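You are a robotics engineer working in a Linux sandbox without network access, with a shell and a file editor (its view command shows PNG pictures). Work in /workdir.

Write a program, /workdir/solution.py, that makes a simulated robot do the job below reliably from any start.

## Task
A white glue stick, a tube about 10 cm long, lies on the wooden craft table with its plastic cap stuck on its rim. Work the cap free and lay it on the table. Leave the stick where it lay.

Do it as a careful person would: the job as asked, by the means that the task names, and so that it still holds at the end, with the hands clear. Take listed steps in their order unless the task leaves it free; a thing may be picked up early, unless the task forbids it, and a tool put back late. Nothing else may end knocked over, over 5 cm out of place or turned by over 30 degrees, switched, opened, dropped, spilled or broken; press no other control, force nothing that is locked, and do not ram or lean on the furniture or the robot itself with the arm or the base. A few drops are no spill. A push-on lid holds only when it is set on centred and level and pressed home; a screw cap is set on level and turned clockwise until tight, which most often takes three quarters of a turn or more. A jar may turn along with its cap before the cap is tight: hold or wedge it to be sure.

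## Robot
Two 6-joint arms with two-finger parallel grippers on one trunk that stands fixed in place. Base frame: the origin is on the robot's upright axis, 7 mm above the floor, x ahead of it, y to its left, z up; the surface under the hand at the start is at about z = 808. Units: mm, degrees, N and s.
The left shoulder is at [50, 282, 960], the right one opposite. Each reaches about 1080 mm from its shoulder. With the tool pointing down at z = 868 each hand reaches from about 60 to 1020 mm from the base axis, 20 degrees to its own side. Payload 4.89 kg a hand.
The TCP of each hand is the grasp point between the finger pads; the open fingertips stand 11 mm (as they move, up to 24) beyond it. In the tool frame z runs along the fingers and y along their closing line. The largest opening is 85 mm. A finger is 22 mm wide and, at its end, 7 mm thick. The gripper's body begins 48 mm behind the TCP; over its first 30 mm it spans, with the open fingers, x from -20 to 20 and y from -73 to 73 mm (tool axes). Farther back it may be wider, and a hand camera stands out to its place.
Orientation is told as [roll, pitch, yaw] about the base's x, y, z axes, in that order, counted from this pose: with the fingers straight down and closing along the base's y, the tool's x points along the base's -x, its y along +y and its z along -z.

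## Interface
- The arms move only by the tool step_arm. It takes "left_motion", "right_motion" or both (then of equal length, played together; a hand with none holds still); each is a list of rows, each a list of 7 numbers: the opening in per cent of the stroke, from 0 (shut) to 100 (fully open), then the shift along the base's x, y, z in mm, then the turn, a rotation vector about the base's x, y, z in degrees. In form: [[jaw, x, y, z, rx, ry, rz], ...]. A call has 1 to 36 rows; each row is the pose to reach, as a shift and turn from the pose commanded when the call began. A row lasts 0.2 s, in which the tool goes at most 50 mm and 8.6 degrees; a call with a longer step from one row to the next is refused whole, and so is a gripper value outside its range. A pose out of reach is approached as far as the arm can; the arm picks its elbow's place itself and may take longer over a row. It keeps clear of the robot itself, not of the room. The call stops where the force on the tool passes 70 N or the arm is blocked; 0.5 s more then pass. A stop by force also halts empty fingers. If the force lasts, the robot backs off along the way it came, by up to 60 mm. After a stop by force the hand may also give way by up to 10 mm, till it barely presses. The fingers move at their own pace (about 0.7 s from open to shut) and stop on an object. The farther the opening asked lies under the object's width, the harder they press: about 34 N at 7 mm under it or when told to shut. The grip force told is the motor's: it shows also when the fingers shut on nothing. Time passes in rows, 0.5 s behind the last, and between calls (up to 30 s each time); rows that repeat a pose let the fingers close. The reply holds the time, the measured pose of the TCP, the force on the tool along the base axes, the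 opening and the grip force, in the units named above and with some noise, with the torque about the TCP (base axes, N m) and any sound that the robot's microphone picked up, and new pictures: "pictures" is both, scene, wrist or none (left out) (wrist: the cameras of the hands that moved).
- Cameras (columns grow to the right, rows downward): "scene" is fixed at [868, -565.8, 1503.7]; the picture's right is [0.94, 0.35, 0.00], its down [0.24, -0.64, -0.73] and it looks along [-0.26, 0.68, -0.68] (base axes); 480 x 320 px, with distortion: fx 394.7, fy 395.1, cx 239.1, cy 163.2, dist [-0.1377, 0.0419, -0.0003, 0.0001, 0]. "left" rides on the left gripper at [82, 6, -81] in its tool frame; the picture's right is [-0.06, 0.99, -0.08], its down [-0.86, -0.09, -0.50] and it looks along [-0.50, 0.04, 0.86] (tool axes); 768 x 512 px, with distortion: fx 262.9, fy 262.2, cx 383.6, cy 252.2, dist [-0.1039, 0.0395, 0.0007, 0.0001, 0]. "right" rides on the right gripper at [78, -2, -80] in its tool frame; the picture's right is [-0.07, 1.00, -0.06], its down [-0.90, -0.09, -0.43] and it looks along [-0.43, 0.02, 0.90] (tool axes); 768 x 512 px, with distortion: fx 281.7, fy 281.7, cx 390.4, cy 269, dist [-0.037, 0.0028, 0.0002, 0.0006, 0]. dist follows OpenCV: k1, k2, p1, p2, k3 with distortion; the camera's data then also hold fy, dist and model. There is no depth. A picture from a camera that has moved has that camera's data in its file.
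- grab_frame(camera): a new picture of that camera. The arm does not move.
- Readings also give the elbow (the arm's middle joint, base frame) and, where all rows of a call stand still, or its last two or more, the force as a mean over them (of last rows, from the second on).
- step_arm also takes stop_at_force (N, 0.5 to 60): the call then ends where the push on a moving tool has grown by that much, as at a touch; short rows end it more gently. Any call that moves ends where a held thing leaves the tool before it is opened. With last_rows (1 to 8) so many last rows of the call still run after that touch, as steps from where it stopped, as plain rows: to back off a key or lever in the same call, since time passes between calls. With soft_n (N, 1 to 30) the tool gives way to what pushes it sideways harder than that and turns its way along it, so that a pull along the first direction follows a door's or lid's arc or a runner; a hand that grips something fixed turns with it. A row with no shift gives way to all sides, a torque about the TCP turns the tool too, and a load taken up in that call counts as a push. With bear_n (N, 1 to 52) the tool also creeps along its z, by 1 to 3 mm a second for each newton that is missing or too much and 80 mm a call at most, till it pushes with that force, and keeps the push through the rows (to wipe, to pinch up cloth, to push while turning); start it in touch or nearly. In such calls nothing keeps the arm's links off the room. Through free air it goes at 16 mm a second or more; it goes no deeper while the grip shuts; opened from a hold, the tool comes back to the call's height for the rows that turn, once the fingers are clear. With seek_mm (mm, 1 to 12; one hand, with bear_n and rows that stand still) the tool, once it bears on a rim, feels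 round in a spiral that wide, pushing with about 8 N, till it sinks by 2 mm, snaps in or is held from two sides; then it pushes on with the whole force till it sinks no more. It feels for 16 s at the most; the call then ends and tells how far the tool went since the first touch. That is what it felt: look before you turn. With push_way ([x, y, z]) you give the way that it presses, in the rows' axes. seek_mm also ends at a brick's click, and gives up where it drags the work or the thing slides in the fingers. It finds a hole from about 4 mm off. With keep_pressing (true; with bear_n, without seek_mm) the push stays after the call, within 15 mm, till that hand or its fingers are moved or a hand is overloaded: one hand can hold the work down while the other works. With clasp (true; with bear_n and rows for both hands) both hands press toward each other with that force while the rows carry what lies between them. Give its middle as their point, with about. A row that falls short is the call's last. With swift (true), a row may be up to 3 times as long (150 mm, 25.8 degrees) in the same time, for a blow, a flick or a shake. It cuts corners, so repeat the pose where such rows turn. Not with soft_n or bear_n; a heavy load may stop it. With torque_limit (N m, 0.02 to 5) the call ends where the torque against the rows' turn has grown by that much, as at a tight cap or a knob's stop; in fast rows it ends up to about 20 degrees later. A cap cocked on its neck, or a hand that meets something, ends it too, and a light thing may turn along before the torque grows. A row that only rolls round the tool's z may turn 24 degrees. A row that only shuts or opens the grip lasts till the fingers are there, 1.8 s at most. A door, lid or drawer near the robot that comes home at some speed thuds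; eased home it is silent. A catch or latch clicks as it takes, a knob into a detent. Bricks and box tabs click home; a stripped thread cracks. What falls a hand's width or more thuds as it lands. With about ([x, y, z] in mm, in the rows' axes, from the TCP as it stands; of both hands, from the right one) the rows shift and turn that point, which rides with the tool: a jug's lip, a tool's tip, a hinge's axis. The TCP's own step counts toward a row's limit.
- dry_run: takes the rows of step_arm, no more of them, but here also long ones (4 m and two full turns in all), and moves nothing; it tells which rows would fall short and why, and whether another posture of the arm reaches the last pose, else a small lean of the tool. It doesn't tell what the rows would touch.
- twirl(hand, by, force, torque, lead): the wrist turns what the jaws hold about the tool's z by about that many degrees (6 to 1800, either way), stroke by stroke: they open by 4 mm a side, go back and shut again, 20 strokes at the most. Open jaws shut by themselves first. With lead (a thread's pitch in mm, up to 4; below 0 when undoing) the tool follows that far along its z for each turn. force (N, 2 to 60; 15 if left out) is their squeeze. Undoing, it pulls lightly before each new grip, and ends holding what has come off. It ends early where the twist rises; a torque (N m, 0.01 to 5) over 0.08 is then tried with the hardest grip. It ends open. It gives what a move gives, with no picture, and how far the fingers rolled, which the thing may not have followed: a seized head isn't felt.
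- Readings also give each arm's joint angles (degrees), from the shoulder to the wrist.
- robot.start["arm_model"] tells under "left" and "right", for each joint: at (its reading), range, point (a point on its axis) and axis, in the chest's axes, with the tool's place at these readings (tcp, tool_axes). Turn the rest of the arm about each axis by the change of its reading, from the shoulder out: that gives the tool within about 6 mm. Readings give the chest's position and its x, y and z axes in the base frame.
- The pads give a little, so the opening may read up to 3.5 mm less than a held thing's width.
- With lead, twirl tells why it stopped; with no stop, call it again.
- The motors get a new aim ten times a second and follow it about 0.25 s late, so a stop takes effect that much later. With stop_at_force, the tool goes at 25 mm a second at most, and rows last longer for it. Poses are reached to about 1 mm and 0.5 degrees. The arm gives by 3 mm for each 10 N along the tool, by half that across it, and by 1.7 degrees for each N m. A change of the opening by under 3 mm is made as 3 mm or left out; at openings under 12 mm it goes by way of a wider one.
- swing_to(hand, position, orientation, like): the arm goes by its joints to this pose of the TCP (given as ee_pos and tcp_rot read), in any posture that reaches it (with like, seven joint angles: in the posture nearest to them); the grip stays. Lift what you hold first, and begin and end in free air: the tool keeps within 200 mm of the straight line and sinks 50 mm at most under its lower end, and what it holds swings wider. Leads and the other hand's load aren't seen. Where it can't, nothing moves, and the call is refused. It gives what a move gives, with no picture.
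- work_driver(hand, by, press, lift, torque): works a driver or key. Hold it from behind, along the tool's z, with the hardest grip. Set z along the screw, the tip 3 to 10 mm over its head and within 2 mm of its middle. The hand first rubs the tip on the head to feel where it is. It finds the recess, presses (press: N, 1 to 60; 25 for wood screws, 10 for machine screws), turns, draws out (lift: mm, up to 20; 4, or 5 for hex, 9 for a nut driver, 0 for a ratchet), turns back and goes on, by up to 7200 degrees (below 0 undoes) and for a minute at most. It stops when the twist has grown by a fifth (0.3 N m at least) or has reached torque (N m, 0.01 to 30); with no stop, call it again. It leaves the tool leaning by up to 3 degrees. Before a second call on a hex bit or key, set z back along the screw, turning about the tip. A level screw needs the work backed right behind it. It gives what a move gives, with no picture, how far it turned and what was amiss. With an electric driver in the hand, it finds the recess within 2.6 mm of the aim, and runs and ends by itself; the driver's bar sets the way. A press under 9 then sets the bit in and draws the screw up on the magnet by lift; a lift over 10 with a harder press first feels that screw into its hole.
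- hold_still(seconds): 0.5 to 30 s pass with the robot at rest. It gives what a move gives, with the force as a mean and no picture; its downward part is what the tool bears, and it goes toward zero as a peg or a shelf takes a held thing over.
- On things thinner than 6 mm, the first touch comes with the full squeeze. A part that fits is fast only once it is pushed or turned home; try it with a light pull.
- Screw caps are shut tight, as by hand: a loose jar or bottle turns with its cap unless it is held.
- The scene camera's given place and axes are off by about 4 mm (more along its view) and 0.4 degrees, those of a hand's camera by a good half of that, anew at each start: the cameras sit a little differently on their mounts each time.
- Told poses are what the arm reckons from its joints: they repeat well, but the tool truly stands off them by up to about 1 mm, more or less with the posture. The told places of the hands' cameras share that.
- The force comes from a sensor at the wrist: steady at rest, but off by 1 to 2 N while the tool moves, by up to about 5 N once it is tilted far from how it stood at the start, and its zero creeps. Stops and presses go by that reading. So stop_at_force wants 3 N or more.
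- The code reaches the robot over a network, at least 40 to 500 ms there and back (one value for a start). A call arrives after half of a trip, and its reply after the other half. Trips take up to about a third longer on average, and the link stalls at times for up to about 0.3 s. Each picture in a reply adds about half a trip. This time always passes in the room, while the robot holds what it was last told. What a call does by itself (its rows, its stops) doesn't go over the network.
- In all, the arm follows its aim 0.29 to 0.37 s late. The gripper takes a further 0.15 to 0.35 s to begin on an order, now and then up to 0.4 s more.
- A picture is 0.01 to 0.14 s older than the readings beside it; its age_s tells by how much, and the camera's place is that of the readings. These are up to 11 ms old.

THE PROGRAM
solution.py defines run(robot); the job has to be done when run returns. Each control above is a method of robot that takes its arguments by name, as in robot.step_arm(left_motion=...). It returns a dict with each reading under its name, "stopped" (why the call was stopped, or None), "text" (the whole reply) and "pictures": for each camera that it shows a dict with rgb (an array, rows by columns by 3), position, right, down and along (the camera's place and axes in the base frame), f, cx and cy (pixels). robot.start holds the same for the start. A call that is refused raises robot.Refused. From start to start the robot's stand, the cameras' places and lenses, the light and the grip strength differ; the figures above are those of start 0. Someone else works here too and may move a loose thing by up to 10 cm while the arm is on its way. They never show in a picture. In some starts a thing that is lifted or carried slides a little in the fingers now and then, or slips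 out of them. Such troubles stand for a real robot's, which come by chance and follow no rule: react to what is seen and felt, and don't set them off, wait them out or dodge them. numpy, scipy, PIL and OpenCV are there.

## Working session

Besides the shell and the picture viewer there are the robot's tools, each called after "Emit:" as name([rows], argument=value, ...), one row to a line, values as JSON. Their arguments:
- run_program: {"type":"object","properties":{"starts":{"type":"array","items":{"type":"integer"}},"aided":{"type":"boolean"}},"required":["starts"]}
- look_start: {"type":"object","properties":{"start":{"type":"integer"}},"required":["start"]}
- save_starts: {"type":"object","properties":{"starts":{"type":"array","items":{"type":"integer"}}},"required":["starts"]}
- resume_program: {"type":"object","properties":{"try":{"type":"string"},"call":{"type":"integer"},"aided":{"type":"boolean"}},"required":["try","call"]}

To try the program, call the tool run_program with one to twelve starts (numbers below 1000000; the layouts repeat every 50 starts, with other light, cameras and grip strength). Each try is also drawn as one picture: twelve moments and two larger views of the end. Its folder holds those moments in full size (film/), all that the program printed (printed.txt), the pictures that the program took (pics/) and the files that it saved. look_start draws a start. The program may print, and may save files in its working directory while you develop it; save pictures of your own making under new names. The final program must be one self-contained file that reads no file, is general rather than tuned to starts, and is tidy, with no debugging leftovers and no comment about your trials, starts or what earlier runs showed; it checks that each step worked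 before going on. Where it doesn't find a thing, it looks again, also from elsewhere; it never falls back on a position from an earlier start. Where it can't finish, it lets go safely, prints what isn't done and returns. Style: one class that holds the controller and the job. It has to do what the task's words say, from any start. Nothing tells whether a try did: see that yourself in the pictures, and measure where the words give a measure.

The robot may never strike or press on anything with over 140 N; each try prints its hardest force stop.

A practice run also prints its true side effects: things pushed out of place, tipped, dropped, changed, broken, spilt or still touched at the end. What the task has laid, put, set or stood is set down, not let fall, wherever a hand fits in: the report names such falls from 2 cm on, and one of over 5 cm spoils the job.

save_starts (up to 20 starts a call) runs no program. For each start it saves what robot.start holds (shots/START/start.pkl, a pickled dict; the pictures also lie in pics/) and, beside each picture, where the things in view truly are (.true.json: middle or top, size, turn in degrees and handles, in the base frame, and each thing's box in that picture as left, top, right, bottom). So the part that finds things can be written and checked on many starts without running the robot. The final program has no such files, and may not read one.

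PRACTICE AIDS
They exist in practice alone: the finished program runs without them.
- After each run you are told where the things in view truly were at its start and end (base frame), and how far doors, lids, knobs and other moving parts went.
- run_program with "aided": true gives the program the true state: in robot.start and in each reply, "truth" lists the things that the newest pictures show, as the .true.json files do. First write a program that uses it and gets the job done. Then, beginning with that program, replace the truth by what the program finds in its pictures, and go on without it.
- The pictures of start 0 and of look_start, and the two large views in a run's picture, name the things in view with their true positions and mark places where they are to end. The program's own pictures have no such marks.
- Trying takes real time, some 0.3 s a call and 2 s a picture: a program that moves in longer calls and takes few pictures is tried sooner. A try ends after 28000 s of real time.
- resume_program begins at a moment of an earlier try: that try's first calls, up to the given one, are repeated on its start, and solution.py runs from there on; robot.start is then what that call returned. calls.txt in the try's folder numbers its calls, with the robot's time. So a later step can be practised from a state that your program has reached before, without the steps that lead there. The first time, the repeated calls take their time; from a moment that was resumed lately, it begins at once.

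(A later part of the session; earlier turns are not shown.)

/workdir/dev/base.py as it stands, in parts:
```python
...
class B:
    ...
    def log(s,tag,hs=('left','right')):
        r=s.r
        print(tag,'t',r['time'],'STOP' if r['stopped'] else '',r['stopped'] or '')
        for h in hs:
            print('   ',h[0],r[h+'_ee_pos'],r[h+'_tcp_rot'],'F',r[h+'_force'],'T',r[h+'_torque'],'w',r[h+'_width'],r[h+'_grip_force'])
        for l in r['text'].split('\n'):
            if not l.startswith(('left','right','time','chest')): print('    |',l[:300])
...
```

Emit:
run_program(starts=[0], aided=true)

```text
start 0: the program ran to its end; ended at 30 s after 14 calls; force stops 0; side effects: none; picture: runs/009_start0/film.png
truly, at the start (base frame, mm): glue stick middle [829.0, -69.0, 818.0], turned -95.0 degrees; black fine-liner pen middle [941.0, 358.0, 813.0], turned -119.0 degrees; glue stick cap middle [864.0, -72.0, 818.0], turned -95.0 degrees; hello stamp middle [800.0, -623.0, 820.0], turned -101.0 degrees; foam-taped card layer middle [974.0, -439.0, 810.0], turned -98.0 degrees; clear piercing ruler middle [974.0, -448.0, 812.0], turned -169.0 degrees
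truly, at the end (base frame, mm): glue stick middle [829.0, -69.0, 818.0], turned -95.0 degrees; glue stick cap middle [864.0, -72.0, 818.0], turned -95.0 degrees; egg-shaped blending sponge middle [1055.0, -169.0, 828.0]; blue thread bobbin middle [1060.0, -264.0, 810.0], turned -133.0 degrees; small square card middle [1071.0, -154.0, 810.0], turned -120.0 degrees; foam-taped card layer middle [974.0, -439.0, 810.0], turned -98.0 degrees; clear piercing ruler middle [974.0, -448.0, 812.0], turned -169.0 degrees; pink thread bobbin middle [1083.0, -271.0, 811.0], turned -80.0 degrees; white twine middle [1089.0, -333.0, 811.0]; brown craft sheet middle [1103.0, -76.0, 809.0], turned -95.0 degrees; white word cut-out middle [1151.0, -272.0, 810.0], turned -111.0 degrees; black fine-liner pen middle [941.0, 358.0, 813.0], turned -119.0 degrees; black word cut-out middle [1171.0, -209.0, 810.0], turned -95.0 degrees; tweezers arm middle [1102.0, -443.0, 817.0], turned to 2.6 degrees (shut 3.0, open 0.0); clear table mat middle [1165.0, -96.0, 809.0], turned -95.0 degrees; black tweezers middle [1102.0, -442.0, 814.0], turned -122.0 degrees
truly, parts that move: tweezers arm turns from 3 (shut) to 0 (open) degrees: 2.6 at the start, 2.6 to 2.6 on the way, 2.6 at the end
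{'stopped': None, 'text': 'every row is in reach', 'every row is in reach': '', 'truth': [{'name': 'glue stick', 'centre': [829.0, -69.0, 818.0], 'size': [20.0, 20.0, 79.0], 'yaw': -95.0, 'tilt': 90, 'foot_top_z': [806.0, 830.0]}, {'name': 'black fine-liner pen', 'centre': [941.0, 358.0, 813.0], 'size': [9.0, 9.0, 120.0], 'yaw': -119.0, 'tilt': 90, 'foot_top_z': [808.0, 818.0]}, {'name': 'glue stick cap', 'centre': [864.0, -72.0, 818.0], 'size': [19.0, 19.0, 22.0], 'yaw': -95.0, 'tilt': 90, 'foot_top_z': [806.0, 830.0]}, {'name': 'hello stamp', 'centre': [800.0, -623.0, 820.0], 'size': [50.0, 24.0, 23.0], 'yaw': -101.0, 'tilt': 0, 'foot_top_z': [808.0, 831.0]}, {'name': 'foam-taped card layer', 'centre': [974.0, -439.0, 810.0], 'size': [199.0, 172.0, 2.0], 'yaw': -98.0, 'tilt': 0, 'foot_top_z': [808.0, 811.0]}, {'name': 'clear piercing ruler', 'centre': [974.0, -448.0, 812.0], 'size': [280.0, 35.0, 2.0], 'yaw': -169.0, 'tilt': 0, 'foot_top_z': [811.0, 813.0]}]}
{'stopped': None, 'text': 'right hand would fall short: row 2, 3 (row 2: joint 3 at its end (1 is at the shoulder); short by 138.0 mm and 0.0 degrees; another posture of the arm reaches the last pose)', 'right hand would fall short': 'row 2, 3 (row 2: joint 3 at its end (1 is at the shoulder); short by 138.0 mm and 0.0 degrees; another posture of the arm reaches the last pose)', 'truth': [{'name': 'glue stick', 'centre': [829.0, -69.0, 818.0], 'size': [20.0, 20.0, 79.0], 'yaw': -95.0, 'tilt': 90, 'foot_top_z': [806.0, 830.0]}, {'name': 'black fine-liner pen', 'centre': [941.0, 358.0, 813.0], 'size': [9.0, 9.0, 120.0], 'yaw': -119.0, 'tilt': 90, 'foot_top_z': [808.0, 818.0]}, {'name': 'glue stick cap', 'centre': [864.0, -72.0, 818.0], 'size': [19.0, 19.0, 22.0], 'yaw': -95.0, 'tilt': 90, 'foot_top_z': [806.0, 830.0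]}, {'name': 'hello stamp', 'centre': [800.0, -623.0, 820.0], 'size': [50.0, 24.0, 23.0], 'yaw': -101.0, 'tilt': 0, 'foot_top_z': [808.0, 831.0]}, {'name': 'foam-taped card layer', 'centre': [974.0, -439.0, 810.0], 'size': [199.0, 172.0, 2.0], 'yaw': -98.0, 'tilt': 0, 'foot_top_z': [808.0, 811.0]}, {'name': 'clear piercing ruler', 'centre': [974.0, -448.0, 812.0], 'size': [280.0, 35.0, 2.0], 'yaw': -169.0, 'tilt': 0, 'foot_top_z': [811.0, 813.0]}]}
[(20, 46, np.float64(24.1)), (20, 20, np.float64(26.5)), (35, 46, np.float64(24.0)), (45, 46, np.float64(23.3))]
```

```bash
cd /workdir; cat > solution.py <<'E'
"""Pull the cap off a glue stick, lay the cap on the table and leave the stick where it lay.

One hand, the holder, lays the stick crosswise where both arms reach it well. It then holds
the tube while the other hand pulls the cap off along the tube's axis and lays it down. Last,
the stick goes back to its place. Each step is chosen from a new look at the stick.

Units: mm, degrees, N. A hand's pose is [x, y, z, roll, pitch, yaw], as the robot tells it.
A sighting has a kind (a key of SHAPES), a place xy, a heading and a scale.
"""
from types import SimpleNamespace

import cv2
import numpy as np
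from scipy.optimize import least_squares
from scipy.spatial.transform import Rotation
from scipy.special import expit

# Shapes at scale 1, as cylinders (from, to, radius) on an axis that heads for the cap.
SHAPES = {
    "capped": [(-39.5, 45.5, 9.8)],
    "open": [(-39.5, 23.5, 9.8), (20.0, 39.0, 7.8)],
    "cap": [(-11.0, 11.0, 9.6)],
}
BANDS = [(-25.8, -19.2), (15.5, 23.0)]  # the purple rings at the two ends of the label
TUBE_GRIP, CAP_GRIP, CAP_MIDDLE = -7.0, 40.5, 34.5  # places on that axis
USUAL_SCALE = 1.07

SIDE = {"left": 1, "right": -1}
OTHER = {"left": "right", "right": "left"}
WORKSPACE, WORKSPACE_REACH = np.array([800.0, 0.0]), 400  # the square that the arms serve
WIDE, STRADDLE, SHUT = 85.0, 46.0, 0.0  # openings
TIP_STRADDLING, TIP_SHUT = 21.7, 24.0  # how far the fingertips stand beyond the TCP
FINGER_WIDTH = 22.0
LEANS = (20, 28, 35)  # a hand leans back from the cap; more lean gives more reach
PULL_HEIGHT, CARRY_HEIGHT, LOOK_HEIGHT = 4, 16, 90  # above a grip on the table
PULL_LENGTH, PULL_LIMIT = 80, 60  # the length allows for the give of both arms
TOUCH = 4.5  # N


def toward(heading):
    """The level unit vector of a heading."""
    return np.array([np.cos(np.radians(heading)), np.sin(np.radians(heading))])


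def wrap(angle):
    return (angle + 180) % 360 - 180


def shifted(pose, xy=(0, 0), up=0):
    return pose + [*xy, up, 0, 0, 0]


def placed(thing, xy, heading):
    """The same thing, thought to lie elsewhere."""
    return SimpleNamespace(kind=thing.kind, scale=thing.scale, xy=np.array(xy, float), heading=heading)


def lie_alike(a, b, distance, angle):
    return np.linalg.norm(a.xy - b.xy) < distance and abs(wrap(a.heading - b.heading)) < angle


def camera_axes(picture):
    return np.array([picture["right"], picture["down"], picture["along"]])


def lens(picture):
    """The camera matrix and the distortion of a picture."""
    fx, fy = picture["f"], picture.get("fy", picture["f"])
    matrix = np.array([[fx, 0, picture["cx"]], [0, fy, picture["cy"]], [0, 0, 1]])
    return matrix, np.array(picture.get("dist", np.zeros(5)), float)


def project(picture, points):
    """Columns and rows at which base-frame points show, and which of them are in view."""
    matrix, (k1, k2, p1, p2, k3) = lens(picture)
    local = (points - picture["position"]) @ camera_axes(picture).T
    depth = np.maximum(local[..., 2], 1)
    x, y = local[..., 0] / depth, local[..., 1] / depth
    r2 = np.minimum(x * x + y * y, 10)
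    radial = 1 + r2 * (k1 + r2 * (k2 + r2 * k3))
    u = matrix[0, 0] * (x * radial + 2 * p1 * x * y + p2 * (r2 + 2 * x * x)) + matrix[0, 2]
    v = matrix[1, 1] * (y * radial + 2 * p2 * x * y + p1 * (r2 + 2 * y * y)) + matrix[1, 2]
    rows, columns = picture["rgb"].shape[:2]
    unfolded = (r2 < 4) & (1 + r2 * (3 * k1 + r2 * (5 * k2 + r2 * 7 * k3)) > 0.2)
    inside = (u >= 0) & (u <= columns - 1) & (v >= 0) & (v <= rows - 1)
    return u, v, (depth > 1) & unfolded & inside


def sight_lines(picture, u, v):
    """Unit vectors, in base axes, along which these pixels look."""
    pixels = np.stack([u, v], -1).astype(np.float64)[:, None]
    flat = cv2.undistortPoints(pixels, *lens(picture))[:, 0]
    lines = np.column_stack([flat, np.ones(len(flat))]) @ camera_axes(picture)
    return lines / np.linalg.norm(lines, axis=1, keepdims=True)


def level_grid(middle, reach, step):
    """A square of xy points round a middle, indexed by x, then y."""
    offsets = np.arange(-(reach // step), reach // step + 1) * float(step)
    return np.stack(np.meshgrid(offsets, offsets, indexing="ij"), -1) + middle


def top_view(picture, grid, z):
    """The picture's colours on a level grid, and where they are in view and not black, as a hand is."""
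    u, v, seen = project(picture, np.dstack([grid, np.full(grid.shape[:2], z)]))
    u, v = (np.where(seen, c, 0).astype(np.float32) for c in (u, v))
    rgb = cv2.remap(np.ascontiguousarray(picture["rgb"]), u, v, cv2.INTER_LINEAR).astype(np.float32)
    if seen.any():
        light = rgb.max(-1)
        seen &= light > 0.3 * np.percentile(light[seen], 70)
    return rgb, seen


def tint(rgb):
    """Blueness and greenness of colours, whatever their brightness."""
    r, g, b = np.moveaxis(np.log(rgb.astype(np.float32) + 8), -1, 0)
    return np.stack([b - (r + g) / 2, 0.87 * (g - r)], -1)


def table_height(pictures, lowest, highest):
    """The height at which the pictures agree best on the wood's pattern; None if they never do."""
    grid = level_grid(WORKSPACE, WORKSPACE_REACH, 5)

    def pattern(picture, z):
        rgb, seen = top_view(picture, grid, z)
        weight = cv2.erode(seen.astype(np.float32), np.ones((5, 5)))
        logs = np.log(rgb + 8) * weight[..., None]
        fine, coarse = (cv2.GaussianBlur(logs, (0, 0), s)
                        / (cv2.GaussianBlur(weight, (0, 0), s)[..., None] + 1e-3) for s in (0.8, 3))
        return np.tanh((fine - coarse) / 0.04) * weight[..., None]

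    def agreement(z):
        views = [pattern(picture, z) for picture in pictures]
        shared = sum((a * b).sum() for i, a in enumerate(views) for b in views[:i])
        return shared / (sum((a * a).sum() for a in views) + 1)

    rough = max(np.arange(lowest, highest, 6), key=agreement)
    best = max(rough + np.arange(-5, 6), key=agreement)
    return float(best) if agreement(best) > 0.15 else None


def bare_wood(pictures, grid, table):
    """Where on the grid any of the pictures shows the table's own colour."""
    bare = np.zeros(grid.shape[:2], bool)
    for picture in pictures:
        rgb, seen = top_view(picture, grid, table)
        if seen.any():
            colours = tint(rgb)
            blue, green = np.moveaxis(colours - np.median(colours[seen], 0), -1, 0)
            bare |= seen & (blue < 0.12) & (blue > -0.4) & (green < 0.15)
    return bare


def likely_places(picture, table, kind, middle, reach):
    """A few places and headings where the view from above is like the shape: pale on warm wood."""
    step = 2
    start, end, radius = SHAPES[kind][0]
    grid = level_grid(middle, reach + 60, step)
    rgb, seen = top_view(picture, grid, table + radius)
    if not seen.any():
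        return []
    blue = tint(rgb)[..., 0]
    blue = np.where(seen, np.maximum(blue - np.median(blue[seen]), -0.05), 0).astype(np.float32)
    patch = level_grid(np.zeros(2), int(end) + 24, step) / USUAL_SCALE
    headings, scores = np.arange(-180, 180, 15), []
    for heading in headings:
        along, across = patch @ toward(heading), np.abs(patch @ toward(heading + 90))
        outside = np.maximum(np.maximum(start - along, along - end), across - radius)
        window = (outside < 12).astype(np.float32)
        shape = (outside < 0).astype(np.float32)
        for a, b in BANDS:
            shape[(along > a) & (along < b)] *= 1.7
        shape = (shape - shape.sum() / window.sum()) * window
        spread = cv2.filter2D(blue ** 2, -1, window) - cv2.filter2D(blue, -1, window) ** 2 / window.sum()
        match = cv2.filter2D(blue, -1, shape / np.linalg.norm(shape))
        scores.append(match / np.sqrt(np.maximum(spread, 0) + 0.05 ** 2 * window.sum()))
    score, which = np.max(scores, 0), np.argmax(scores, 0)
    score[np.abs(grid - middle).max(-1) > reach] = 0
    places = []
    while len(places) < 5 and score.max() > 0.4:
        peak = np.unravel_index(score.argmax(), score.shape)
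        places.append((grid[peak], headings[which[peak]]))
        score[np.linalg.norm(grid - grid[peak], axis=-1) < end + 15] = 0
    return places


def paint(picture, lines, table, kind, pose):
    """How much each sight line meets of a lying shape [x, y, heading, scale], and of its label's parts."""
    x, y, heading, scale = pose
    c, s = toward(heading)
    axes = np.array([[c, s, 0], [-s, c, 0], [0, 0, 1]])
    outer = SHAPES[kind][0][2]
    eye = axes @ (picture["position"] - np.array([x, y, table + outer * scale])) / scale
    lines = lines @ axes.T
    steep = np.maximum(np.linalg.norm(lines[:, 1:], axis=1), 1e-3)
    depth = -(lines[:, 1:] @ eye[1:]) / steep ** 2
    miss = np.linalg.norm(eye[1:] + depth[:, None] * lines[:, 1:], axis=1)
    passing = eye[0] + depth * lines[:, 0]
    blur = 0.6 * np.maximum(np.abs(depth), 50) / picture["f"]

    def half_chord(radius):
        return np.sqrt(np.maximum(radius ** 2 - miss ** 2, 1)) * lines[:, 0] / steep

    def between(value, low, high, slack=0):
        return expit((value - low + slack) * steep / blur) * expit((high + slack - value) * steep / blur)

    cover = np.max([expit((radius - miss) / blur) * between(passing, a, b, abs(half_chord(radius)))
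                    for a, b, radius in SHAPES[kind]], 0)
    label = [] if kind == "cap" else BANDS + [(BANDS[0][1], BANDS[1][0])]
    entry = passing - half_chord(outer)
    return np.column_stack([cover] + [cover * between(entry, a, b) for a, b in label])


def fit_shape(picture, table, guesses):
    """Fits each guessed sighting to the pixels round the first; gives the best fit, or None."""
    first = guesses[0]
    along = toward(first.heading) * first.scale * (22 if first.kind == "cap" else 60)
    across = toward(first.heading + 90) * first.scale * 19
    box = [[*(first.xy + i * along + j * across), table + z] for i in (-1, 1) for j in (-1, 1) for z in (0, 20)]
    u, v, seen = project(picture, np.array(box))
    if not seen.all():
        return None
    mask = np.zeros(picture["rgb"].shape[:2], np.uint8)
    cv2.fillConvexPoly(mask, cv2.convexHull(np.column_stack([u, v]).round().astype(np.int32)), 1)
    v, u = np.nonzero(mask)
    light = picture["rgb"][v, u].max(-1)
    lit = np.flatnonzero(light > 0.3 * np.percentile(light, 70))
    if len(lit) < 60:
        return None
    chosen = np.random.default_rng(0).permutation(lit)[:5000]
    u, v = u[chosen], v[chosen]
    colours, lines = tint(picture["rgb"][v, u]), sight_lines(picture, u, v)
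    wood = np.column_stack([np.ones(len(u)), u - u.mean(), v - v.mean()])

    def explain(pose, kind):
        parts = np.column_stack([paint(picture, lines, table, kind, pose), wood])
        shades = np.linalg.solve(parts.T @ parts + 1e-3 * np.eye(parts.shape[1]), parts.T @ colours)
        return shades, (parts @ shades - colours).ravel()

    def fit(guess):
        pose = least_squares(lambda pose: explain(pose, guess.kind)[1], [*guess.xy, guess.heading, guess.scale],
                             bounds=([-np.inf] * 3 + [0.6], [np.inf] * 3 + [1.6]),
                             x_scale=[1, 1, 2, 0.03], ftol=1e-4, max_nfev=25).x
        shades, rest = explain(pose, guess.kind)
        return SimpleNamespace(
            kind=guess.kind, xy=pose[:2], heading=wrap(pose[2]), scale=pose[3], paleness=shades[0, 0],
            purpleness=np.inf if guess.kind == "cap" else (shades[1:3] @ [0.87, -0.5]).min(),
            quality=1 - (rest ** 2).sum() / (((colours - colours.mean(0)) ** 2).sum() + 1e-9))

    return max(map(fit, guesses), key=lambda sighting: sighting.quality)


def credible(sighting):
    """Whether a fit explains its pixels, with the right colours and at a likely size."""
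    return (sighting is not None and sighting.quality > 0.6 and 0.8 < sighting.scale < 1.4
            and sighting.paleness > 0.08 and sighting.purpleness > 0.1)


def find(picture, table, kinds, middle, reach):
    """The best sighting of one of these kinds within reach of a middle, or None."""
    if "cap" in kinds:
        outline, starts = "cap", [(0, 0), (0, 60), (0, 120)]
    else:
        outline, starts = "capped", [(slide, turn) for slide in (0, -7, 7) for turn in (0, 180)]
    sightings = []
    for xy, heading in likely_places(picture, table, outline, middle, reach):
        rough = fit_shape(picture, table, [
            SimpleNamespace(kind=kind, xy=xy + slide * toward(heading), heading=heading + turn, scale=USUAL_SCALE)
            for slide, turn in starts for kind in kinds])
        if rough:
            sightings.append(fit_shape(picture, table, [rough]))
    return max(filter(credible, sightings), key=lambda sighting: sighting.quality, default=None)


class GlueStickJob:
    """The controller and the job."""

    def __init__(self, robot):
        self.robot = robot
        self.reply = robot.start
        self.pictures = dict(robot.start["pictures"])
        self.aim = {hand: self.measured(hand) for hand in SIDE}
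        self.opening = {hand: WIDE for hand in SIDE}
        self.rest = {hand: shifted(pose, (0, SIDE[hand] * max(0, 320 - SIDE[hand] * pose[1])))
                     for hand, pose in self.aim.items()}
        self.table = None  # height of the table top
        self.holder = None  # the hand that takes the tube
        self.home = None  # the stick as it lay when it was first taken
        self.cap = None  # the loose cap, where it was last seen or let go
        self.kinds = ("capped",)  # what the stick may look like by now
        self.pulls = 0

    # ---- moving

    def measured(self, hand):
        return np.array([*self.reply[hand + "_ee_pos"], *self.reply[hand + "_tcp_rot"]], float)

    def width(self, hand):
        return self.reply[hand + "_width"]

    def holds(self, hand):
        """Whether the fingers are shut on something as thick as the stick or its cap."""
        return self.opening[hand] == SHUT and 15 < self.width(hand) < 30

    def rows(self, hand, poses):
        """Poses as the robot wants them: counted from the one last commanded."""
        start = self.aim[hand]
        back = Rotation.from_euler("xyz", start[3:], degrees=True).inv()
        return [[100 * self.opening[hand] / WIDE, *(pose[:3] - start[:3]).tolist(),
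                 *(Rotation.from_euler("xyz", pose[3:], degrees=True) * back).as_rotvec(degrees=True).tolist()]
                for pose in poses]

    def move(self, goals, opening=None, step=40, turn=7, **options):
        """Takes hands to their goal poses, by so many mm and degrees a row. Tells whether nothing stopped them."""
        if opening is not None:
            self.opening.update(dict.fromkeys(goals, opening))
        ways = {hand: goal - self.aim[hand] for hand, goal in goals.items()}
        count = int(np.ceil(max(max(1, np.linalg.norm(way[:3]) / step, np.linalg.norm(way[3:]) / turn)
                                for way in ways.values())))
        paths = {hand: np.linspace(self.aim[hand], goal, count + 1)[1:] for hand, goal in goals.items()}
        for first in range(0, count, 36):
            parts = {hand: path[first:first + 36] for hand, path in paths.items()}
            motions = {hand + "_motion": self.rows(hand, part) for hand, part in parts.items()}
            self.reply = self.robot.step_arm(**motions, **options)
            for hand, part in parts.items():
                reached = self.measured(hand)
                short = np.linalg.norm(reached[:3] - part[-1][:3]) > 4
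                self.aim[hand] = reached if self.reply["stopped"] or short else part[-1]
            if self.reply["stopped"]:
                return False
        return True

    def set_fingers(self, hands, opening):
        self.move({hand: self.aim[hand] for hand in hands}, opening)

    def in_reach(self, hand, poses):
        try:
            return "fall short" not in self.robot.dry_run(**{hand + "_motion": self.rows(hand, poses)})["text"]
        except self.robot.Refused:
            return False

    def touch_height(self, lean, tip):
        """The TCP's height when leaning fingertips, this far beyond it, touch the table."""
        return self.table + np.dot([tip, FINGER_WIDTH / 2], toward(lean))

    def grip_pose(self, stick, at, yaw, lean):
        """The pose whose pads meet the stick's axis at this place, with the fingertips just off the table."""
        z = self.touch_height(lean, TIP_SHUT) + 1
        above_axis = z - self.table - SHAPES[stick.kind][0][2] * stick.scale
        xy = stick.xy + at * stick.scale * toward(stick.heading) - above_axis * np.tan(np.radians(lean)) * toward(yaw)
        return np.array([*xy, z, 0, -lean, wrap(yaw)])

    def set_down(self, hand):
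        """Lowers what a hand holds till it touches the table, and lets go of it."""
        if self.holds(hand):
            drop = self.aim[hand][2] - self.touch_height(-self.aim[hand][4], TIP_SHUT)
            self.move({hand: shifted(self.aim[hand], up=-drop)}, step=2, stop_at_force=TOUCH)
        if self.holds(hand):
            self.set_fingers([hand], STRADDLE)

    def rise(self, hands):
        """Takes hands straight up from the table; only there do they open wide."""
        z = self.touch_height(LEANS[0], TIP_SHUT) + LOOK_HEIGHT
        low = [hand for hand in hands if self.aim[hand][2] < z - 20]
        if low:
            self.move({hand: shifted(self.aim[hand], up=z - self.aim[hand][2]) for hand in low}, step=15)
            self.opening.update(dict.fromkeys(low, WIDE))

    def park(self, hands):
        away = {hand: self.rest[hand] for hand in hands if np.linalg.norm(self.aim[hand] - self.rest[hand]) > 10}
        if away:
            self.move(away, WIDE)

    def withdraw(self):
        """Sets down whatever is still held and takes both hands clear."""
        if self.table is not None:
            for hand in SIDE:
                self.set_down(hand)
            self.rise(SIDE)
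        self.park(SIDE)

    # ---- looking

    def snap(self, camera):
        self.pictures[camera] = self.robot.grab_frame(camera=camera)["pictures"][camera]
        return self.pictures[camera]

    def survey(self):
        """Yields new pictures of the table: from the fixed camera, then from each hand at several places."""
        self.park(SIDE)
        yield self.snap("scene")
        for x, y in ((700, 60), (560, 200), (740, 340)):
            for hand, side in SIDE.items():
                self.park([OTHER[hand]])
                self.move({hand: np.array([x, side * y, self.rest[hand][2], 0, -10, 0])}, WIDE)
                yield self.snap(hand)
            yield self.snap("scene")

    def search(self, kinds, name):
        """Looks all over the table."""
        for picture in self.survey():
            sighting = find(picture, self.table, kinds, WORKSPACE, WORKSPACE_REACH)
            if sighting and sighting.quality > 0.8:
                return sighting
        raise RuntimeError(f"the {name} is not to be seen on the table")

    def see_table(self):
        """The table's rough height, from all cameras together."""
        hands = min(pose[2] for pose in self.rest.values())
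        views = self.survey()
        while True:
            self.table = table_height(list(self.pictures.values()), hands - 450, hands - 80)
            if self.table is not None:
                return
            if next(views, None) is None:
                raise RuntimeError("the table top is not to be seen")

    def plan_grip(self, stick):
        """A grip on the tube that is in reach, from behind the cap if the arm can; picks the holder too."""
        nearer = "left" if stick.xy[1] > 0 else "right"
        first = self.holder if self.holder and (self.home or abs(stick.xy[1]) < 50) else nearer
        for hand in (first, OTHER[first]):
            easiest = -45 * SIDE[hand]
            for yaw in sorted((stick.heading, stick.heading + 180), key=lambda yaw: abs(wrap(yaw - easiest))):
                for lean in LEANS:
                    grip = self.grip_pose(stick, TUBE_GRIP, yaw, lean)
                    spare = (0, 0) if lean == LEANS[-1] else (25, 0)
                    if self.in_reach(hand, [shifted(grip, spare, LOOK_HEIGHT), shifted(grip, spare)]):
                        self.holder = hand
                        return grip
        raise RuntimeError("the glue stick lies out of reach")

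    def inspect(self, stick):
        """Brings the holder over the stick, following it if it lies elsewhere. Gives its sighting and the grip."""
        for _ in range(6):
            grip = self.plan_grip(stick)
            self.park([OTHER[self.holder]])
            self.move({self.holder: shifted(grip, up=LOOK_HEIGHT)}, WIDE)
            seen = find(self.snap(self.holder), self.table, self.kinds, stick.xy, 140)
            if seen and lie_alike(seen, stick, 25, 12):
                print(f"{seen.kind} stick at {seen.xy.round(1)}, heading {seen.heading:.1f}")
                return seen, self.grip_pose(seen, TUBE_GRIP, grip[5] + seen.heading - stick.heading, -grip[4])
            stick = seen or self.search(self.kinds, "glue stick")
        raise RuntimeError("there is no clear look at the glue stick")

    def still_there(self, stick):
        """Whether the holder, down round the stick, sees it where it should be."""
        seen = fit_shape(self.snap(self.holder), self.table, [stick])
        return credible(seen) and lie_alike(seen, stick, 10, 10)

    def work_place(self, stick):
        """Where to lay the stick crosswise: near by, in both arms' reach, with bare wood for the hands and the cap."""
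        heading = -90 * SIDE[self.holder]
        nearest = np.clip(stick.xy, (500, -80), (800, 80))
        grid = level_grid(nearest, 260, 4)
        free = bare_wood([self.pictures[self.holder], self.robot.start["pictures"]["scene"]], grid, self.table)
        free |= np.linalg.norm(grid - stick.xy, axis=-1) < 60

        def cost(xy):
            along, across = (grid - xy) @ toward(heading), (grid - xy) @ toward(heading + 90)
            needed = (along > -70) & (along < PULL_LENGTH + 70) & (np.abs(across) < 45)
            return 4000 * (1 - free[needed].mean()) + np.linalg.norm(xy - nearest)

        places = [nearest + (dx, 0) + ahead * toward(heading) for dx in (-80, -40, 0, 40) for ahead in (0, 40, 80)]
        return placed(stick, min(places, key=cost), heading)

    # ---- the job

    def feel_table(self, stick):
        """Touches the table on both sides of the stick for its true height. Gives a new sighting and grip."""
        stick, grip = self.inspect(stick)
        rough = self.table
        for _ in range(4):
            hand = self.holder
            self.move({hand: shifted(grip, up=45)}, STRADDLE)
            touched = not self.move({hand: shifted(grip, up=-30)}, step=2.1, stop_at_force=TOUCH + 1)
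            if touched:
                self.table += self.aim[hand][2] - self.touch_height(-grip[4], TIP_STRADDLING)
            self.move({hand: shifted(grip, up=LOOK_HEIGHT)}, step=20)
            seen, grip = self.inspect(stick)
            straddled = abs((seen.xy - stick.xy) @ toward(stick.heading + 90)) < 7 and lie_alike(seen, stick, 30, 10)
            stick = seen
            if touched and straddled and abs(self.table - rough) < 28:
                print(f"table top at {self.table:.1f}")
                return stick, grip
            self.table = rough
            stick, grip = self.inspect(stick)
        raise RuntimeError("the table top is not to be felt where it is seen")

    def take(self, stick, grips):
        """Goes down round the stick and shuts the fingers. Tells whether each hand holds it."""
        self.move({hand: shifted(grip, up=30) for hand, grip in grips.items()}, STRADDLE, step=20)
        if not (self.move(grips, step=4, stop_at_force=2 * TOUCH) and self.still_there(stick)):
            return False
        for hand in grips:
            self.set_fingers([hand], SHUT)
            if not self.holds(hand):
                return False
        self.home = self.home or stick
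        return True

    def carry(self, stick, grip, goal):
        """Carries the stick low over the table and lays it down at the goal. Gives where it should now lie."""
        hand = self.holder

        def along_with(pose, xy, turn):
            return pose[:2] + Rotation.from_euler("z", turn, degrees=True).apply([*xy, 0])[:2]

        if self.take(stick, {hand: grip}):
            turn = wrap(goal.heading - stick.heading)
            there = np.array([*along_with(goal.xy, grip[:2] - stick.xy, turn), *grip[2:5], wrap(grip[5] + turn)])
            for pose, step in ((grip, 5), (there, 20)):
                if not (self.move({hand: shifted(pose, up=CARRY_HEIGHT)}, step=step, turn=6) and self.holds(hand)):
                    print("the carry ended early:", self.reply["stopped"] or "the stick left the fingers")
                    break
            turned = self.aim[hand][5] - grip[5]
            stick = placed(stick, along_with(self.aim[hand], stick.xy - grip[:2], turned), stick.heading + turned)
            self.set_down(hand)
        else:
            print("no hold on the stick")
            self.set_fingers([hand], STRADDLE)
        self.rise([hand])
        return stick

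    def cap_grip(self, stick):
        """The grip on the cap, facing the holder. After a pull in vain it lies a little farther out or in."""
        at = CAP_GRIP + (0, 3, -3, 0)[self.pulls % 4]
        return self.grip_pose(stick, at, stick.heading + 180, LEANS[0])

    def ready_to_pull(self, stick):
        """Whether the cap heads for the free arm, which reaches it all along the pull."""
        if abs(wrap(stick.heading + 90 * SIDE[self.holder])) > 15:
            return False
        grip = self.cap_grip(stick)
        end = shifted(grip, PULL_LENGTH * toward(stick.heading))
        return self.in_reach(OTHER[self.holder], [shifted(grip, up=LOOK_HEIGHT), end])

    def pull_cap(self, stick, grip):
        """Holds the tube, pulls the cap off along its axis and lays both down."""
        holder, puller = self.holder, OTHER[self.holder]
        self.move({puller: shifted(self.cap_grip(stick), 10 * toward(stick.heading), LOOK_HEIGHT)}, WIDE)
        facing = find(self.snap(puller), self.table, ("capped",), stick.xy, 40)
        if facing and lie_alike(facing, stick, 14, 6):
            stick = placed(stick, (stick.xy + facing.xy) / 2, stick.heading + wrap(facing.heading - stick.heading) / 2)
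        grips = {holder: self.grip_pose(stick, TUBE_GRIP, stick.heading, -grip[4]), puller: self.cap_grip(stick)}
        if self.take(stick, grips) and abs(self.width(holder) - self.width(puller)) < 2.5:
            self.pulls += 1
            self.kinds = ("capped", "open")
            self.move({hand: shifted(pose, up=PULL_HEIGHT) for hand, pose in grips.items()})
            apart = shifted(grips[puller], PULL_LENGTH * toward(stick.heading), PULL_HEIGHT)
            through = self.move({puller: apart}, step=2.3, stop_at_force=PULL_LIMIT)
            tension = -np.dot(self.reply[puller + "_force"][:2], toward(stick.heading))
            gone = self.aim[puller][:2] - grips[puller][:2]
            self.cap = SimpleNamespace(kind="cap", scale=stick.scale, heading=stick.heading,
                                       xy=stick.xy + CAP_MIDDLE * stick.scale * toward(stick.heading) + gone)
            if through and self.holds(holder) and self.holds(puller) and tension < 10:
                print("the cap is off")
                self.kinds = ("open",)
            elif tension >= 10:
                print(f"the cap holds against {tension:.0f} N")
                self.move({puller: shifted(grips[puller], up=PULL_HEIGHT)}, step=5)
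            else:
                print("a hand lost its hold in the pull")
            for hand in (puller, holder):
                self.set_down(hand)
        else:
            print("no hold on both the tube and the cap")
            self.set_fingers(SIDE, STRADDLE)
        self.rise(SIDE)

    def confirm_cap(self, stick):
        """Makes sure that the cap lies on the table, by itself."""
        def apart(cap):
            return cap and np.linalg.norm(cap.xy - stick.xy) > 20

        hand = OTHER[self.holder]
        self.park([self.holder])
        self.move({hand: shifted(self.grip_pose(self.cap, 0, -45 * SIDE[hand], LEANS[0]), up=LOOK_HEIGHT + 30)}, WIDE)
        cap = find(self.snap(hand), self.table, ("cap",), self.cap.xy, 120)
        if not apart(cap):
            cap = self.search(("cap",), "cap")
        if not apart(cap):
            raise RuntimeError("the cap is not to be seen apart from the stick")
        print(f"cap on the table at {cap.xy.round(1)}")

    def work(self):
        self.see_table()
        stick = (find(self.pictures["scene"], self.table, self.kinds, WORKSPACE, WORKSPACE_REACH)
                 or self.search(self.kinds, "glue stick"))
        stick, grip = self.feel_table(stick)
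        for _ in range(16):
            if stick.kind == "open":
                if lie_alike(stick, self.home, 8, 8):
                    self.confirm_cap(stick)
                    return
                stick = self.carry(stick, grip, self.home)
            elif self.ready_to_pull(stick):
                self.pull_cap(stick, grip)
            else:
                stick = self.carry(stick, grip, self.work_place(stick))
            stick, grip = self.inspect(stick)
        raise RuntimeError("the cap is still on" if stick.kind == "capped" else "the stick is not back in its place")

    def run(self):
        try:
            self.work()
            print("Done: the cap lies on the table and the stick is where it lay.")
        except (RuntimeError, self.robot.Refused) as trouble:
            print(f"Not done: {trouble}.")
        self.withdraw()


def run(robot):
    GlueStickJob(robot).run()
E
cp solution.py dev/main.py
cat > dev/logwrap.py <<'E'


_run = run
class _Log:
    def __init__(s, r): s._r = r; s.f = open('log.txt', 'w')
    def __getattr__(s, n):
        a = getattr(s._r, n)
        if n in ('start', 'Refused'): return a
        def call(**kw):
            import traceback
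            r = a(**kw); who = '>'.join(f.name for f in traceback.extract_stack()[-4:-1])
            s.f.write(f"{n} {who} t={r.get('time')} {r['text'][:150] if n=='dry_run' else r.get('stopped') or ''} {r.get('heard','')}\n")
            if n == 'step_arm':
                for h in ('left', 'right'):
                    if h + '_motion' in kw: s.f.write(f"    {h[0]} {r[h+'_ee_pos']} {r[h+'_tcp_rot']} F{r[h+'_force']} w{r[h+'_width']} g{r[h+'_grip_force']}\n")
            s.f.flush(); return r
        return call
_cred = credible
def run(robot):
    global credible
    L = _Log(robot)
    def credible(x):
        if x is None or x.quality > .4: L.f.write('    fit ' + (f"{x.kind} {x.xy.round(1)} a{x.heading:.1f} k{x.scale:.2f} q{x.quality:.2f} w{x.paleness:.2f} p{x.purpleness:.2f} {_cred(x)}" if x else 'None') + '\n')
        return _cred(x)
    _run(L); L.f.close()
E
cat dev/main.py dev/logwrap.py > solution.py
```

```text
(no output)
```

Emit:
run_program(starts=[0,3,6,7,8,9])

```text
start 0: the program ran to its end; ended at 136 s after 70 calls; force stops 0; side effects: none; picture: runs/010_start0/film.png
truly, at the start (base frame, mm): glue stick middle [829.0, -69.0, 818.0], turned -95.0 degrees; black fine-liner pen middle [941.0, 358.0, 813.0], turned -119.0 degrees; glue stick cap middle [864.0, -72.0, 818.0], turned -95.0 degrees; hello stamp middle [800.0, -623.0, 820.0], turned -101.0 degrees; foam-taped card layer middle [974.0, -439.0, 810.0], turned -98.0 degrees; clear piercing ruler middle [974.0, -448.0, 812.0], turned -169.0 degrees
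truly, at the end (base frame, mm): glue stick middle [828.0, -75.0, 818.0], turned -95.0 degrees; glue stick cap middle [796.0, 40.0, 818.0], turned 1.0 degrees; black fine-liner pen middle [941.0, 358.0, 813.0], turned -119.0 degrees; hello stamp middle [800.0, -623.0, 820.0], turned -101.0 degrees; fine-liner cap middle [986.0, 332.0, 813.0], turned -119.0 degrees; oblong card blank middle [951.0, 481.0, 808.0], turned -59.0 degrees; foam-taped card layer middle [974.0, -439.0, 810.0], turned -98.0 degrees; clear piercing ruler middle [974.0, -448.0, 812.0], turned -169.0 degrees; oblong card blank middle [933.0, 529.0, 809.0], turned -62.0 degrees
capped stick at [832.5 -73. ], heading -5.2
capped stick at [829.6 -73. ], heading -5.1
table top at 807.9
the carry ended early: stopped in row 6 (right hand): the held thing left the tool; the commanded pose is now the measured one
capped stick at [828.2 -75.7], heading 10.8
capped stick at [801.1 -74.8], heading 90.6
the cap is off
open stick at [802.7 -75.1], heading 90.3
open stick at [829.2 -79.3], heading -5.0
cap on the table at [791.7  40.1]
Done: the cap lies on the table and the stick is where it lay.

start 3: the program ran to its end; ended at 142 s after 70 calls; force stops 0; side effects: none; picture: runs/010_start3/film.png
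truly, at the start (base frame, mm): glue stick middle [797.0, -47.0, 921.0], turned -97.0 degrees; glue stick cap middle [835.0, -52.0, 921.0], turned -97.0 degrees
truly, at the end (base frame, mm): glue stick middle [797.0, -50.0, 921.0], turned -97.0 degrees; glue stick cap middle [800.0, 66.0, 921.0], turned 0.0 degrees
capped stick at [793.9 -50.9], heading -6.7
capped stick at [796.7 -50.7], heading -6.8
table top at 910.4
the carry ended early: the stick left the fingers
capped stick at [808.5 -51.8], heading 63.0
capped stick at [802.4 -52.4], heading 89.9
the cap is off
open stick at [802.2 -52.6], heading 89.9
open stick at [797.3 -53. ], heading -6.8
cap on the table at [796.3  63.6]
Done: the cap lies on the table and the stick is where it lay.

start 6: the program ran to its end; ended at 131 s after 67 calls; force stops 0; side effects: none; picture: runs/010_start6/film.png
truly, at the start (base frame, mm): glue stick middle [908.0, 54.0, 817.0], turned -83.0 degrees
truly, at the end (base frame, mm): glue stick middle [908.0, 54.0, 817.0], turned -83.0 degrees; glue stick cap middle [785.0, -64.0, 818.0], turned 5.0 degrees
capped stick at [908.4  53.3], heading 6.6
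capped stick at [905.   52.9], heading 6.4
table top at 807.4
the carry ended early: stopped in row 17 (left hand): the held thing left the tool; the commanded pose is now the measured one
capped stick at [775.8  53.1], heading -84.7
the cap is off
open stick at [774.5  52.3], heading -84.9
open stick at [903.4  64.7], heading 6.1
open stick at [905.1  52.5], heading 6.5
cap on the table at [783.1 -66.9]
Done: the cap lies on the table and the stick is where it lay.

start 7: the program ran to its end; ended at 102 s after 57 calls; force stops 0; side effects: none; picture: runs/010_start7/film.png
truly, at the start (base frame, mm): glue stick middle [844.0, 0.0, 865.0], turned -87.0 degrees
truly, at the end (base frame, mm): glue stick middle [845.0, 0.0, 865.0], turned -88.0 degrees
capped stick at [ 8.428e+02 -5.000e-01], heading 3.1
capped stick at [ 8.43e+02 -4.00e-01], heading 3.2
table top at 854.4
capped stick at [7.991e+02 1.000e-01], heading -89.7
the cap is off
open stick at [ 8.e+02 -5.e-01], heading -89.9
open stick at [843.6  -0.9], heading 2.7
cap on the table at [ 803.5 -118. ]
Done: the cap lies on the table and the stick is where it lay.

start 8: the program ran to its end; ended at 115 s after 70 calls; force stops 0; side effects: none; picture: runs/010_start8/film.png
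truly, at the start (base frame, mm): glue stick middle [817.0, 139.0, 934.0], turned -85.0 degrees
truly, at the end (base frame, mm): glue stick middle [817.0, 138.0, 934.0], turned -85.0 degrees; glue stick cap middle [800.0, -38.0, 933.0], turned 180.0 degrees
truly, parts that move: tweezers arm turns from 3 (shut) to 0 (open) degrees: 2.6 at the start, 2.6 to 2.6 on the way, 2.6 at the end
capped stick at [813.  137.5], heading 4.7
capped stick at [818.  138.4], heading 4.7
table top at 922.7
the carry ended early: stopped in row 7 (left hand): the held thing left the tool; the commanded pose is now the measured one
capped stick at [816.5 118.4], heading -18.4
capped stick at [799.2  80. ], heading -89.9
the cap is off
open stick at [799.6  79.6], heading -90.0
open stick at [817.5 137.8], heading 4.8
cap on the table at [803.9 -38.9]
Done: the cap lies on the table and the stick is where it lay.

start 9: the program ran to its end; ended at 100 s after 57 calls; force stops 0; side effects: none; picture: runs/010_start9/film.png
truly, at the start (base frame, mm): glue stick middle [867.0, 14.0, 846.0], turned -88.0 degrees; black fine-liner pen middle [896.0, 441.0, 841.0], turned -110.0 degrees; hello stamp middle [897.0, -516.0, 848.0], turned -102.0 degrees; fine-liner cap middle [946.0, 422.0, 841.0], turned -110.0 degrees
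truly, at the end (base frame, mm): glue stick middle [868.0, 14.0, 846.0], turned -89.0 degrees; black fine-liner pen middle [896.0, 441.0, 841.0], turned -110.0 degrees; glue stick cap middle [839.0, -101.0, 846.0], turned 180.0 degrees; hello stamp middle [897.0, -516.0, 848.0], turned -102.0 degrees; fine-liner cap middle [946.0, 422.0, 841.0], turned -110.0 degrees
truly, parts that move: tweezers arm turns from 3 (shut) to 0 (open) degrees: 2.6 at the start, 2.6 to 2.6 on the way, 2.6 at the end
capped stick at [867.5  13. ], heading 1.5
capped stick at [866.8  13.5], heading 1.4
table top at 836.0
capped stick at [840.4  14.2], heading -90.2
the cap is off
open stick at [840.2  14. ], heading -90.1
open stick at [867.7  13.8], heading 1.4
cap on the table at [838.2 -98.4]
Done: the cap lies on the table and the stick is where it lay.
```

```bash
cd /workdir; ls runs/010_start6; cut -c1-150 runs/010_start6/log.txt | sed 's/: the force on the tool.*/ FORCE/' | sed -n 20,175p | grep -v '^dry_run'
```

```text
calls.txt
film
film.png
log.txt
pics
printed.txt
solution.py
step_arm carry>take>move t=22.2  
    l [891.3, 51.3, 864.5] [-0.2, -20.0, 6.9] F[0.7, 0.1, 0.7] w46.3 g0.0
step_arm carry>take>move t=24.8  
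    l [891.5, 51.5, 834.4] [-0.2, -20.0, 6.9] F[0.7, -0.3, 0.6] w46.3 g0.0
grab_frame take>still_there>snap t=None  
    fit capped [906.4  53.1] a6.5 k0.99 q0.95 w0.21 p0.21 True
step_arm take>set_fingers>move t=27.3  
    l [891.5, 51.5, 834.5] [-0.2, -20.0, 6.9] F[0.6, -0.4, 0.6] w19.2 g78.1
step_arm work>carry>move t=29.1  
    l [891.7, 51.6, 850.7] [-0.2, -20.0, 6.9] F[0.5, 0.5, 0.0] w19.2 g77.3
step_arm work>carry>move t=34.2 stopped in row 17 (left hand): the held thing left the tool; the commanded pose is now the measured one 
    l [800.1, 66.2, 853.4] [0.1, -20.3, -89.8] F[-0.4, 0.1, 1.1] w0.0 g67.7
step_arm carry>rise>move t=35.4 stopped in row 3 (left hand): the held thing left the tool; the commanded pose is now the measured one 
    l [800.2, 66.4, 884.7] [0.1, -20.2, -89.8] F[0.5, 0.2, -0.1] w0.0 g45.6
step_arm work>inspect>move t=37.1  
    l [799.8, 66.5, 925.1] [0.1, -19.9, -89.7] F[0.6, 0.2, 0.0] w84.8 g0.5
grab_frame work>inspect>snap t=None  
    fit capped [775.8  53.1] a-84.7 k1.01 q0.93 w0.31 p0.30 True
step_arm work>pull_cap>move t=42.5  
    r [781.0, -3.3, 924.5] [0.0, -20.1, 95.2] F[0.5, -1.0, 0.4] w85.3 g0.1
grab_frame work>pull_cap>snap t=None  
    fit capped [778.3  45.4] a-84.8 k0.98 q0.94 w0.30 p0.27 True
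step_arm pull_cap>take>move t=45.4  
    l [775.2, 62.5, 865.1] [-0.1, -19.9, -84.9] F[0.8, 0.0, -0.5] w46.1 g0.2
    r [780.9, 2.0, 864.4] [0.1, -20.1, 95.2] F[0.7, -0.7, 1.0] w46.3 g0.0
step_arm pull_cap>take>move t=48.0  
    l [775.1, 63.2, 834.4] [-0.1, -19.9, -84.9] F[0.0, 0.0, 1.4] w46.1 g0.2
    r [781.1, 2.0, 834.7] [0.1, -20.1, 95.2] F[0.5, -0.2, 1.3] w46.3 g0.1
grab_frame take>still_there>snap t=None  
    fit capped [776.   51.6] a-84.9 k1.01 q0.89 w0.27 p0.26 True
step_arm take>set_fingers>move t=50.5  
    l [775.2, 63.2, 834.6] [-0.1, -19.9, -84.9] F[-0.1, -0.2, 1.3] w19.6 g77.3
step_arm take>set_fingers>move t=52.2  
    r [780.9, 1.9, 834.9] [0.1, -20.1, 95.2] F[-0.5, -0.4, 1.5] w19.6 g77.5
step_arm work>pull_cap>move t=53.4  
    l [775.5, 62.9, 838.8] [0.0, -19.9, -84.9] F[0.0, -0.2, 0.2] w19.6 g77.7
    r [780.9, 1.7, 839.0] [0.1, -20.1, 95.1] F[0.5, -1.2, -0.1] w19.6 g77.6
step_arm work>pull_cap>move t=61.4  pop
    r [788.8, -77.1, 838.8] [0.1, -20.1, 95.2] F[0.8, 0.2, 1.2] w19.6 g77.9
step_arm pull_cap>set_down>move t=63.0  
    r [788.8, -77.1, 834.7] [0.0, -20.2, 95.2] F[0.6, -0.5, 2.9] w19.6 g78.3
step_arm set_down>set_fingers>move t=64.7  
    r [788.9, -77.1, 833.7] [0.0, -20.2, 95.2] F[0.4, -0.8, 1.0] w46.1 g0.1
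step_arm pull_cap>set_down>move t=66.5  
    l [775.7, 63.0, 835.4] [-0.1, -20.2, -85.0] F[-0.8, 0.5, 4.3] w19.6 g77.8
step_arm set_down>set_fingers>move t=68.3  
    l [775.5, 62.9, 833.2] [-0.1, -20.2, -84.5] F[0.1, 0.4, 1.2] w46.1 g0.0
step_arm pull_cap>rise>move t=70.4  
    l [775.5, 63.0, 924.2] [0.0, -20.2, -84.5] F[-0.1, 0.1, 0.7] w46.1 g0.1
    r [788.7, -77.4, 923.6] [0.0, -20.1, 95.2] F[0.9, -1.0, 0.4] w46.1 g0.1
step_arm inspect>park>move t=74.5  
    r [568.8, -320.0, 1022.0] [0.1, 0.1, 0.1] F[1.1, -0.2, 0.1] w85.3 g0.1
step_arm work>inspect>move t=76.3  
    l [773.8, 66.5, 925.0] [-0.1, -20.2, -84.5] F[-0.1, 0.5, 1.1] w84.8 g0.1
grab_frame work>inspect>snap t=None  
    fit open [774.5  52.3] a-84.9 k1.02 q0.93 w0.31 p0.30 True
    fit open [789.1 -90.9] a-82.1 k1.04 q0.86 w0.29 p-0.16 False
    fit open [681.1 -79.2] a-80.6 k1.60 q0.70 w0.12 p0.00 False
step_arm carry>take>move t=80.7  
    l [772.9, 66.1, 864.8] [-0.2, -20.2, -85.0] F[-0.4, 0.4, 0.8] w46.1 g0.1
step_arm carry>take>move t=83.2  
    l [773.0, 66.2, 834.8] [-0.2, -20.2, -85.0] F[0.1, -0.4, -0.4] w46.1 g0.1
grab_frame take>still_there>snap t=None  
    fit open [774.9  50.7] a-84.9 k1.01 q0.88 w0.25 p0.29 True
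step_arm take>set_fingers>move t=85.7  
    l [773.1, 66.2, 835.0] [-0.1, -20.2, -85.0] F[-0.2, -0.4, 0.0] w19.6 g77.7
step_arm work>carry>move t=87.4  
    l [773.1, 66.1, 850.7] [-0.2, -20.2, -85.0] F[-0.4, -0.1, 0.3] w19.6 g77.6
step_arm work>carry>move t=91.6  
    l [891.3, 51.1, 850.8] [0.2, -20.2, 6.5] F[1.0, -0.2, 0.0] w19.6 g77.8
step_arm carry>set_down>move t=94.4  
    l [891.2, 51.2, 834.7] [0.1, -20.1, 6.4] F[0.2, 0.3, 2.4] w19.6 g78.2
step_arm set_down>set_fingers>move t=96.2  
    l [891.3, 51.4, 833.5] [0.1, -20.1, 6.4] F[-0.1, 0.4, 1.0] w46.1 g0.1
step_arm carry>rise>move t=98.3  
    l [891.3, 51.4, 923.8] [0.1, -20.1, 6.4] F[0.8, -0.2, -0.2] w46.1 g0.0
step_arm work>inspect>move t=100.5  
    l [891.6, 51.4, 924.7] [0.1, -20.1, 6.4] F[0.5, -0.3, -0.2] w85.3 g0.0
grab_frame work>inspect>snap t=None  
    fit open [903.4  64.7] a6.1 k1.00 q0.96 w0.26 p0.26 True
step_arm carry>take>move t=103.4  
    l [889.7, 63.4, 865.4] [0.1, -20.1, 5.9] F[0.5, 0.2, 0.4] w46.1 g0.0
step_arm carry>take>move t=106.0  
    l [889.7, 63.4, 835.0] [0.2, -20.1, 5.9] F[0.3, 0.1, 1.0] w46.1 g0.0
grab_frame take>still_there>snap t=None  
    fit open [904.2  64.7] a6.1 k1.00 q0.94 w0.22 p0.19 True
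step_arm take>set_fingers>move t=108.5  
    l [889.7, 63.4, 835.0] [0.1, -20.1, 5.9] F[0.1, 0.0, 0.9] w19.2 g77.9
step_arm work>carry>move t=110.3  
    l [889.5, 63.3, 850.5] [0.2, -20.1, 5.9] F[0.9, -0.9, -0.6] w19.2 g77.7
step_arm work>carry>move t=111.5  
    l [891.3, 51.9, 850.5] [0.2, -20.0, 6.4] F[0.8, 0.1, -0.4] w19.2 g77.4
step_arm carry>set_down>move t=114.3  
    l [891.3, 51.9, 834.8] [0.1, -20.0, 6.4] F[0.3, 0.3, 2.8] w19.2 g78.0
step_arm set_down>set_fingers>move t=116.1  
    l [891.4, 51.9, 833.9] [0.1, -20.0, 6.4] F[0.7, 0.4, 0.6] w45.6 g0.1
step_arm carry>rise>move t=118.2  
    l [891.2, 51.9, 923.5] [0.1, -20.0, 6.4] F[-0.1, -0.4, 0.9] w45.6 g0.0
step_arm work>inspect>move t=120.4  
    l [891.1, 51.8, 924.5] [0.1, -20.0, 6.4] F[0.1, -0.2, 0.6] w85.3 g0.1
grab_frame work>inspect>snap t=None  
    fit open [905.1  52.5] a6.5 k1.00 q0.96 w0.27 p0.26 True
step_arm confirm_cap>park>move t=124.7  
    l [586.7, 320.4, 1064.1] [-0.1, -0.4, 0.2] F[0.5, 0.2, -0.1] w85.3 g0.0
step_arm work>confirm_cap>move t=127.5  
    r [782.5, -69.7, 954.8] [0.0, -19.7, 44.9] F[-0.2, -0.8, 0.6] w85.3 g0.0
grab_frame work>confirm_cap>snap t=None  
    fit cap [783.1 -66.9] a95.4 k1.00 q0.94 w0.33 pinf True
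    fit cap [878.1  43.7] a7.2 k1.09 q0.71 w0.23 pinf True
    fit cap [903.4  44.7] a6.7 k1.27 q0.50 w0.25 pinf False
step_arm withdraw>park>move t=131.2  
    r [568.7, -320.3, 1021.5] [0.3, 0.0, 0.2] F[0.2, 0.7, 0.0] w85.3 g0.0
```

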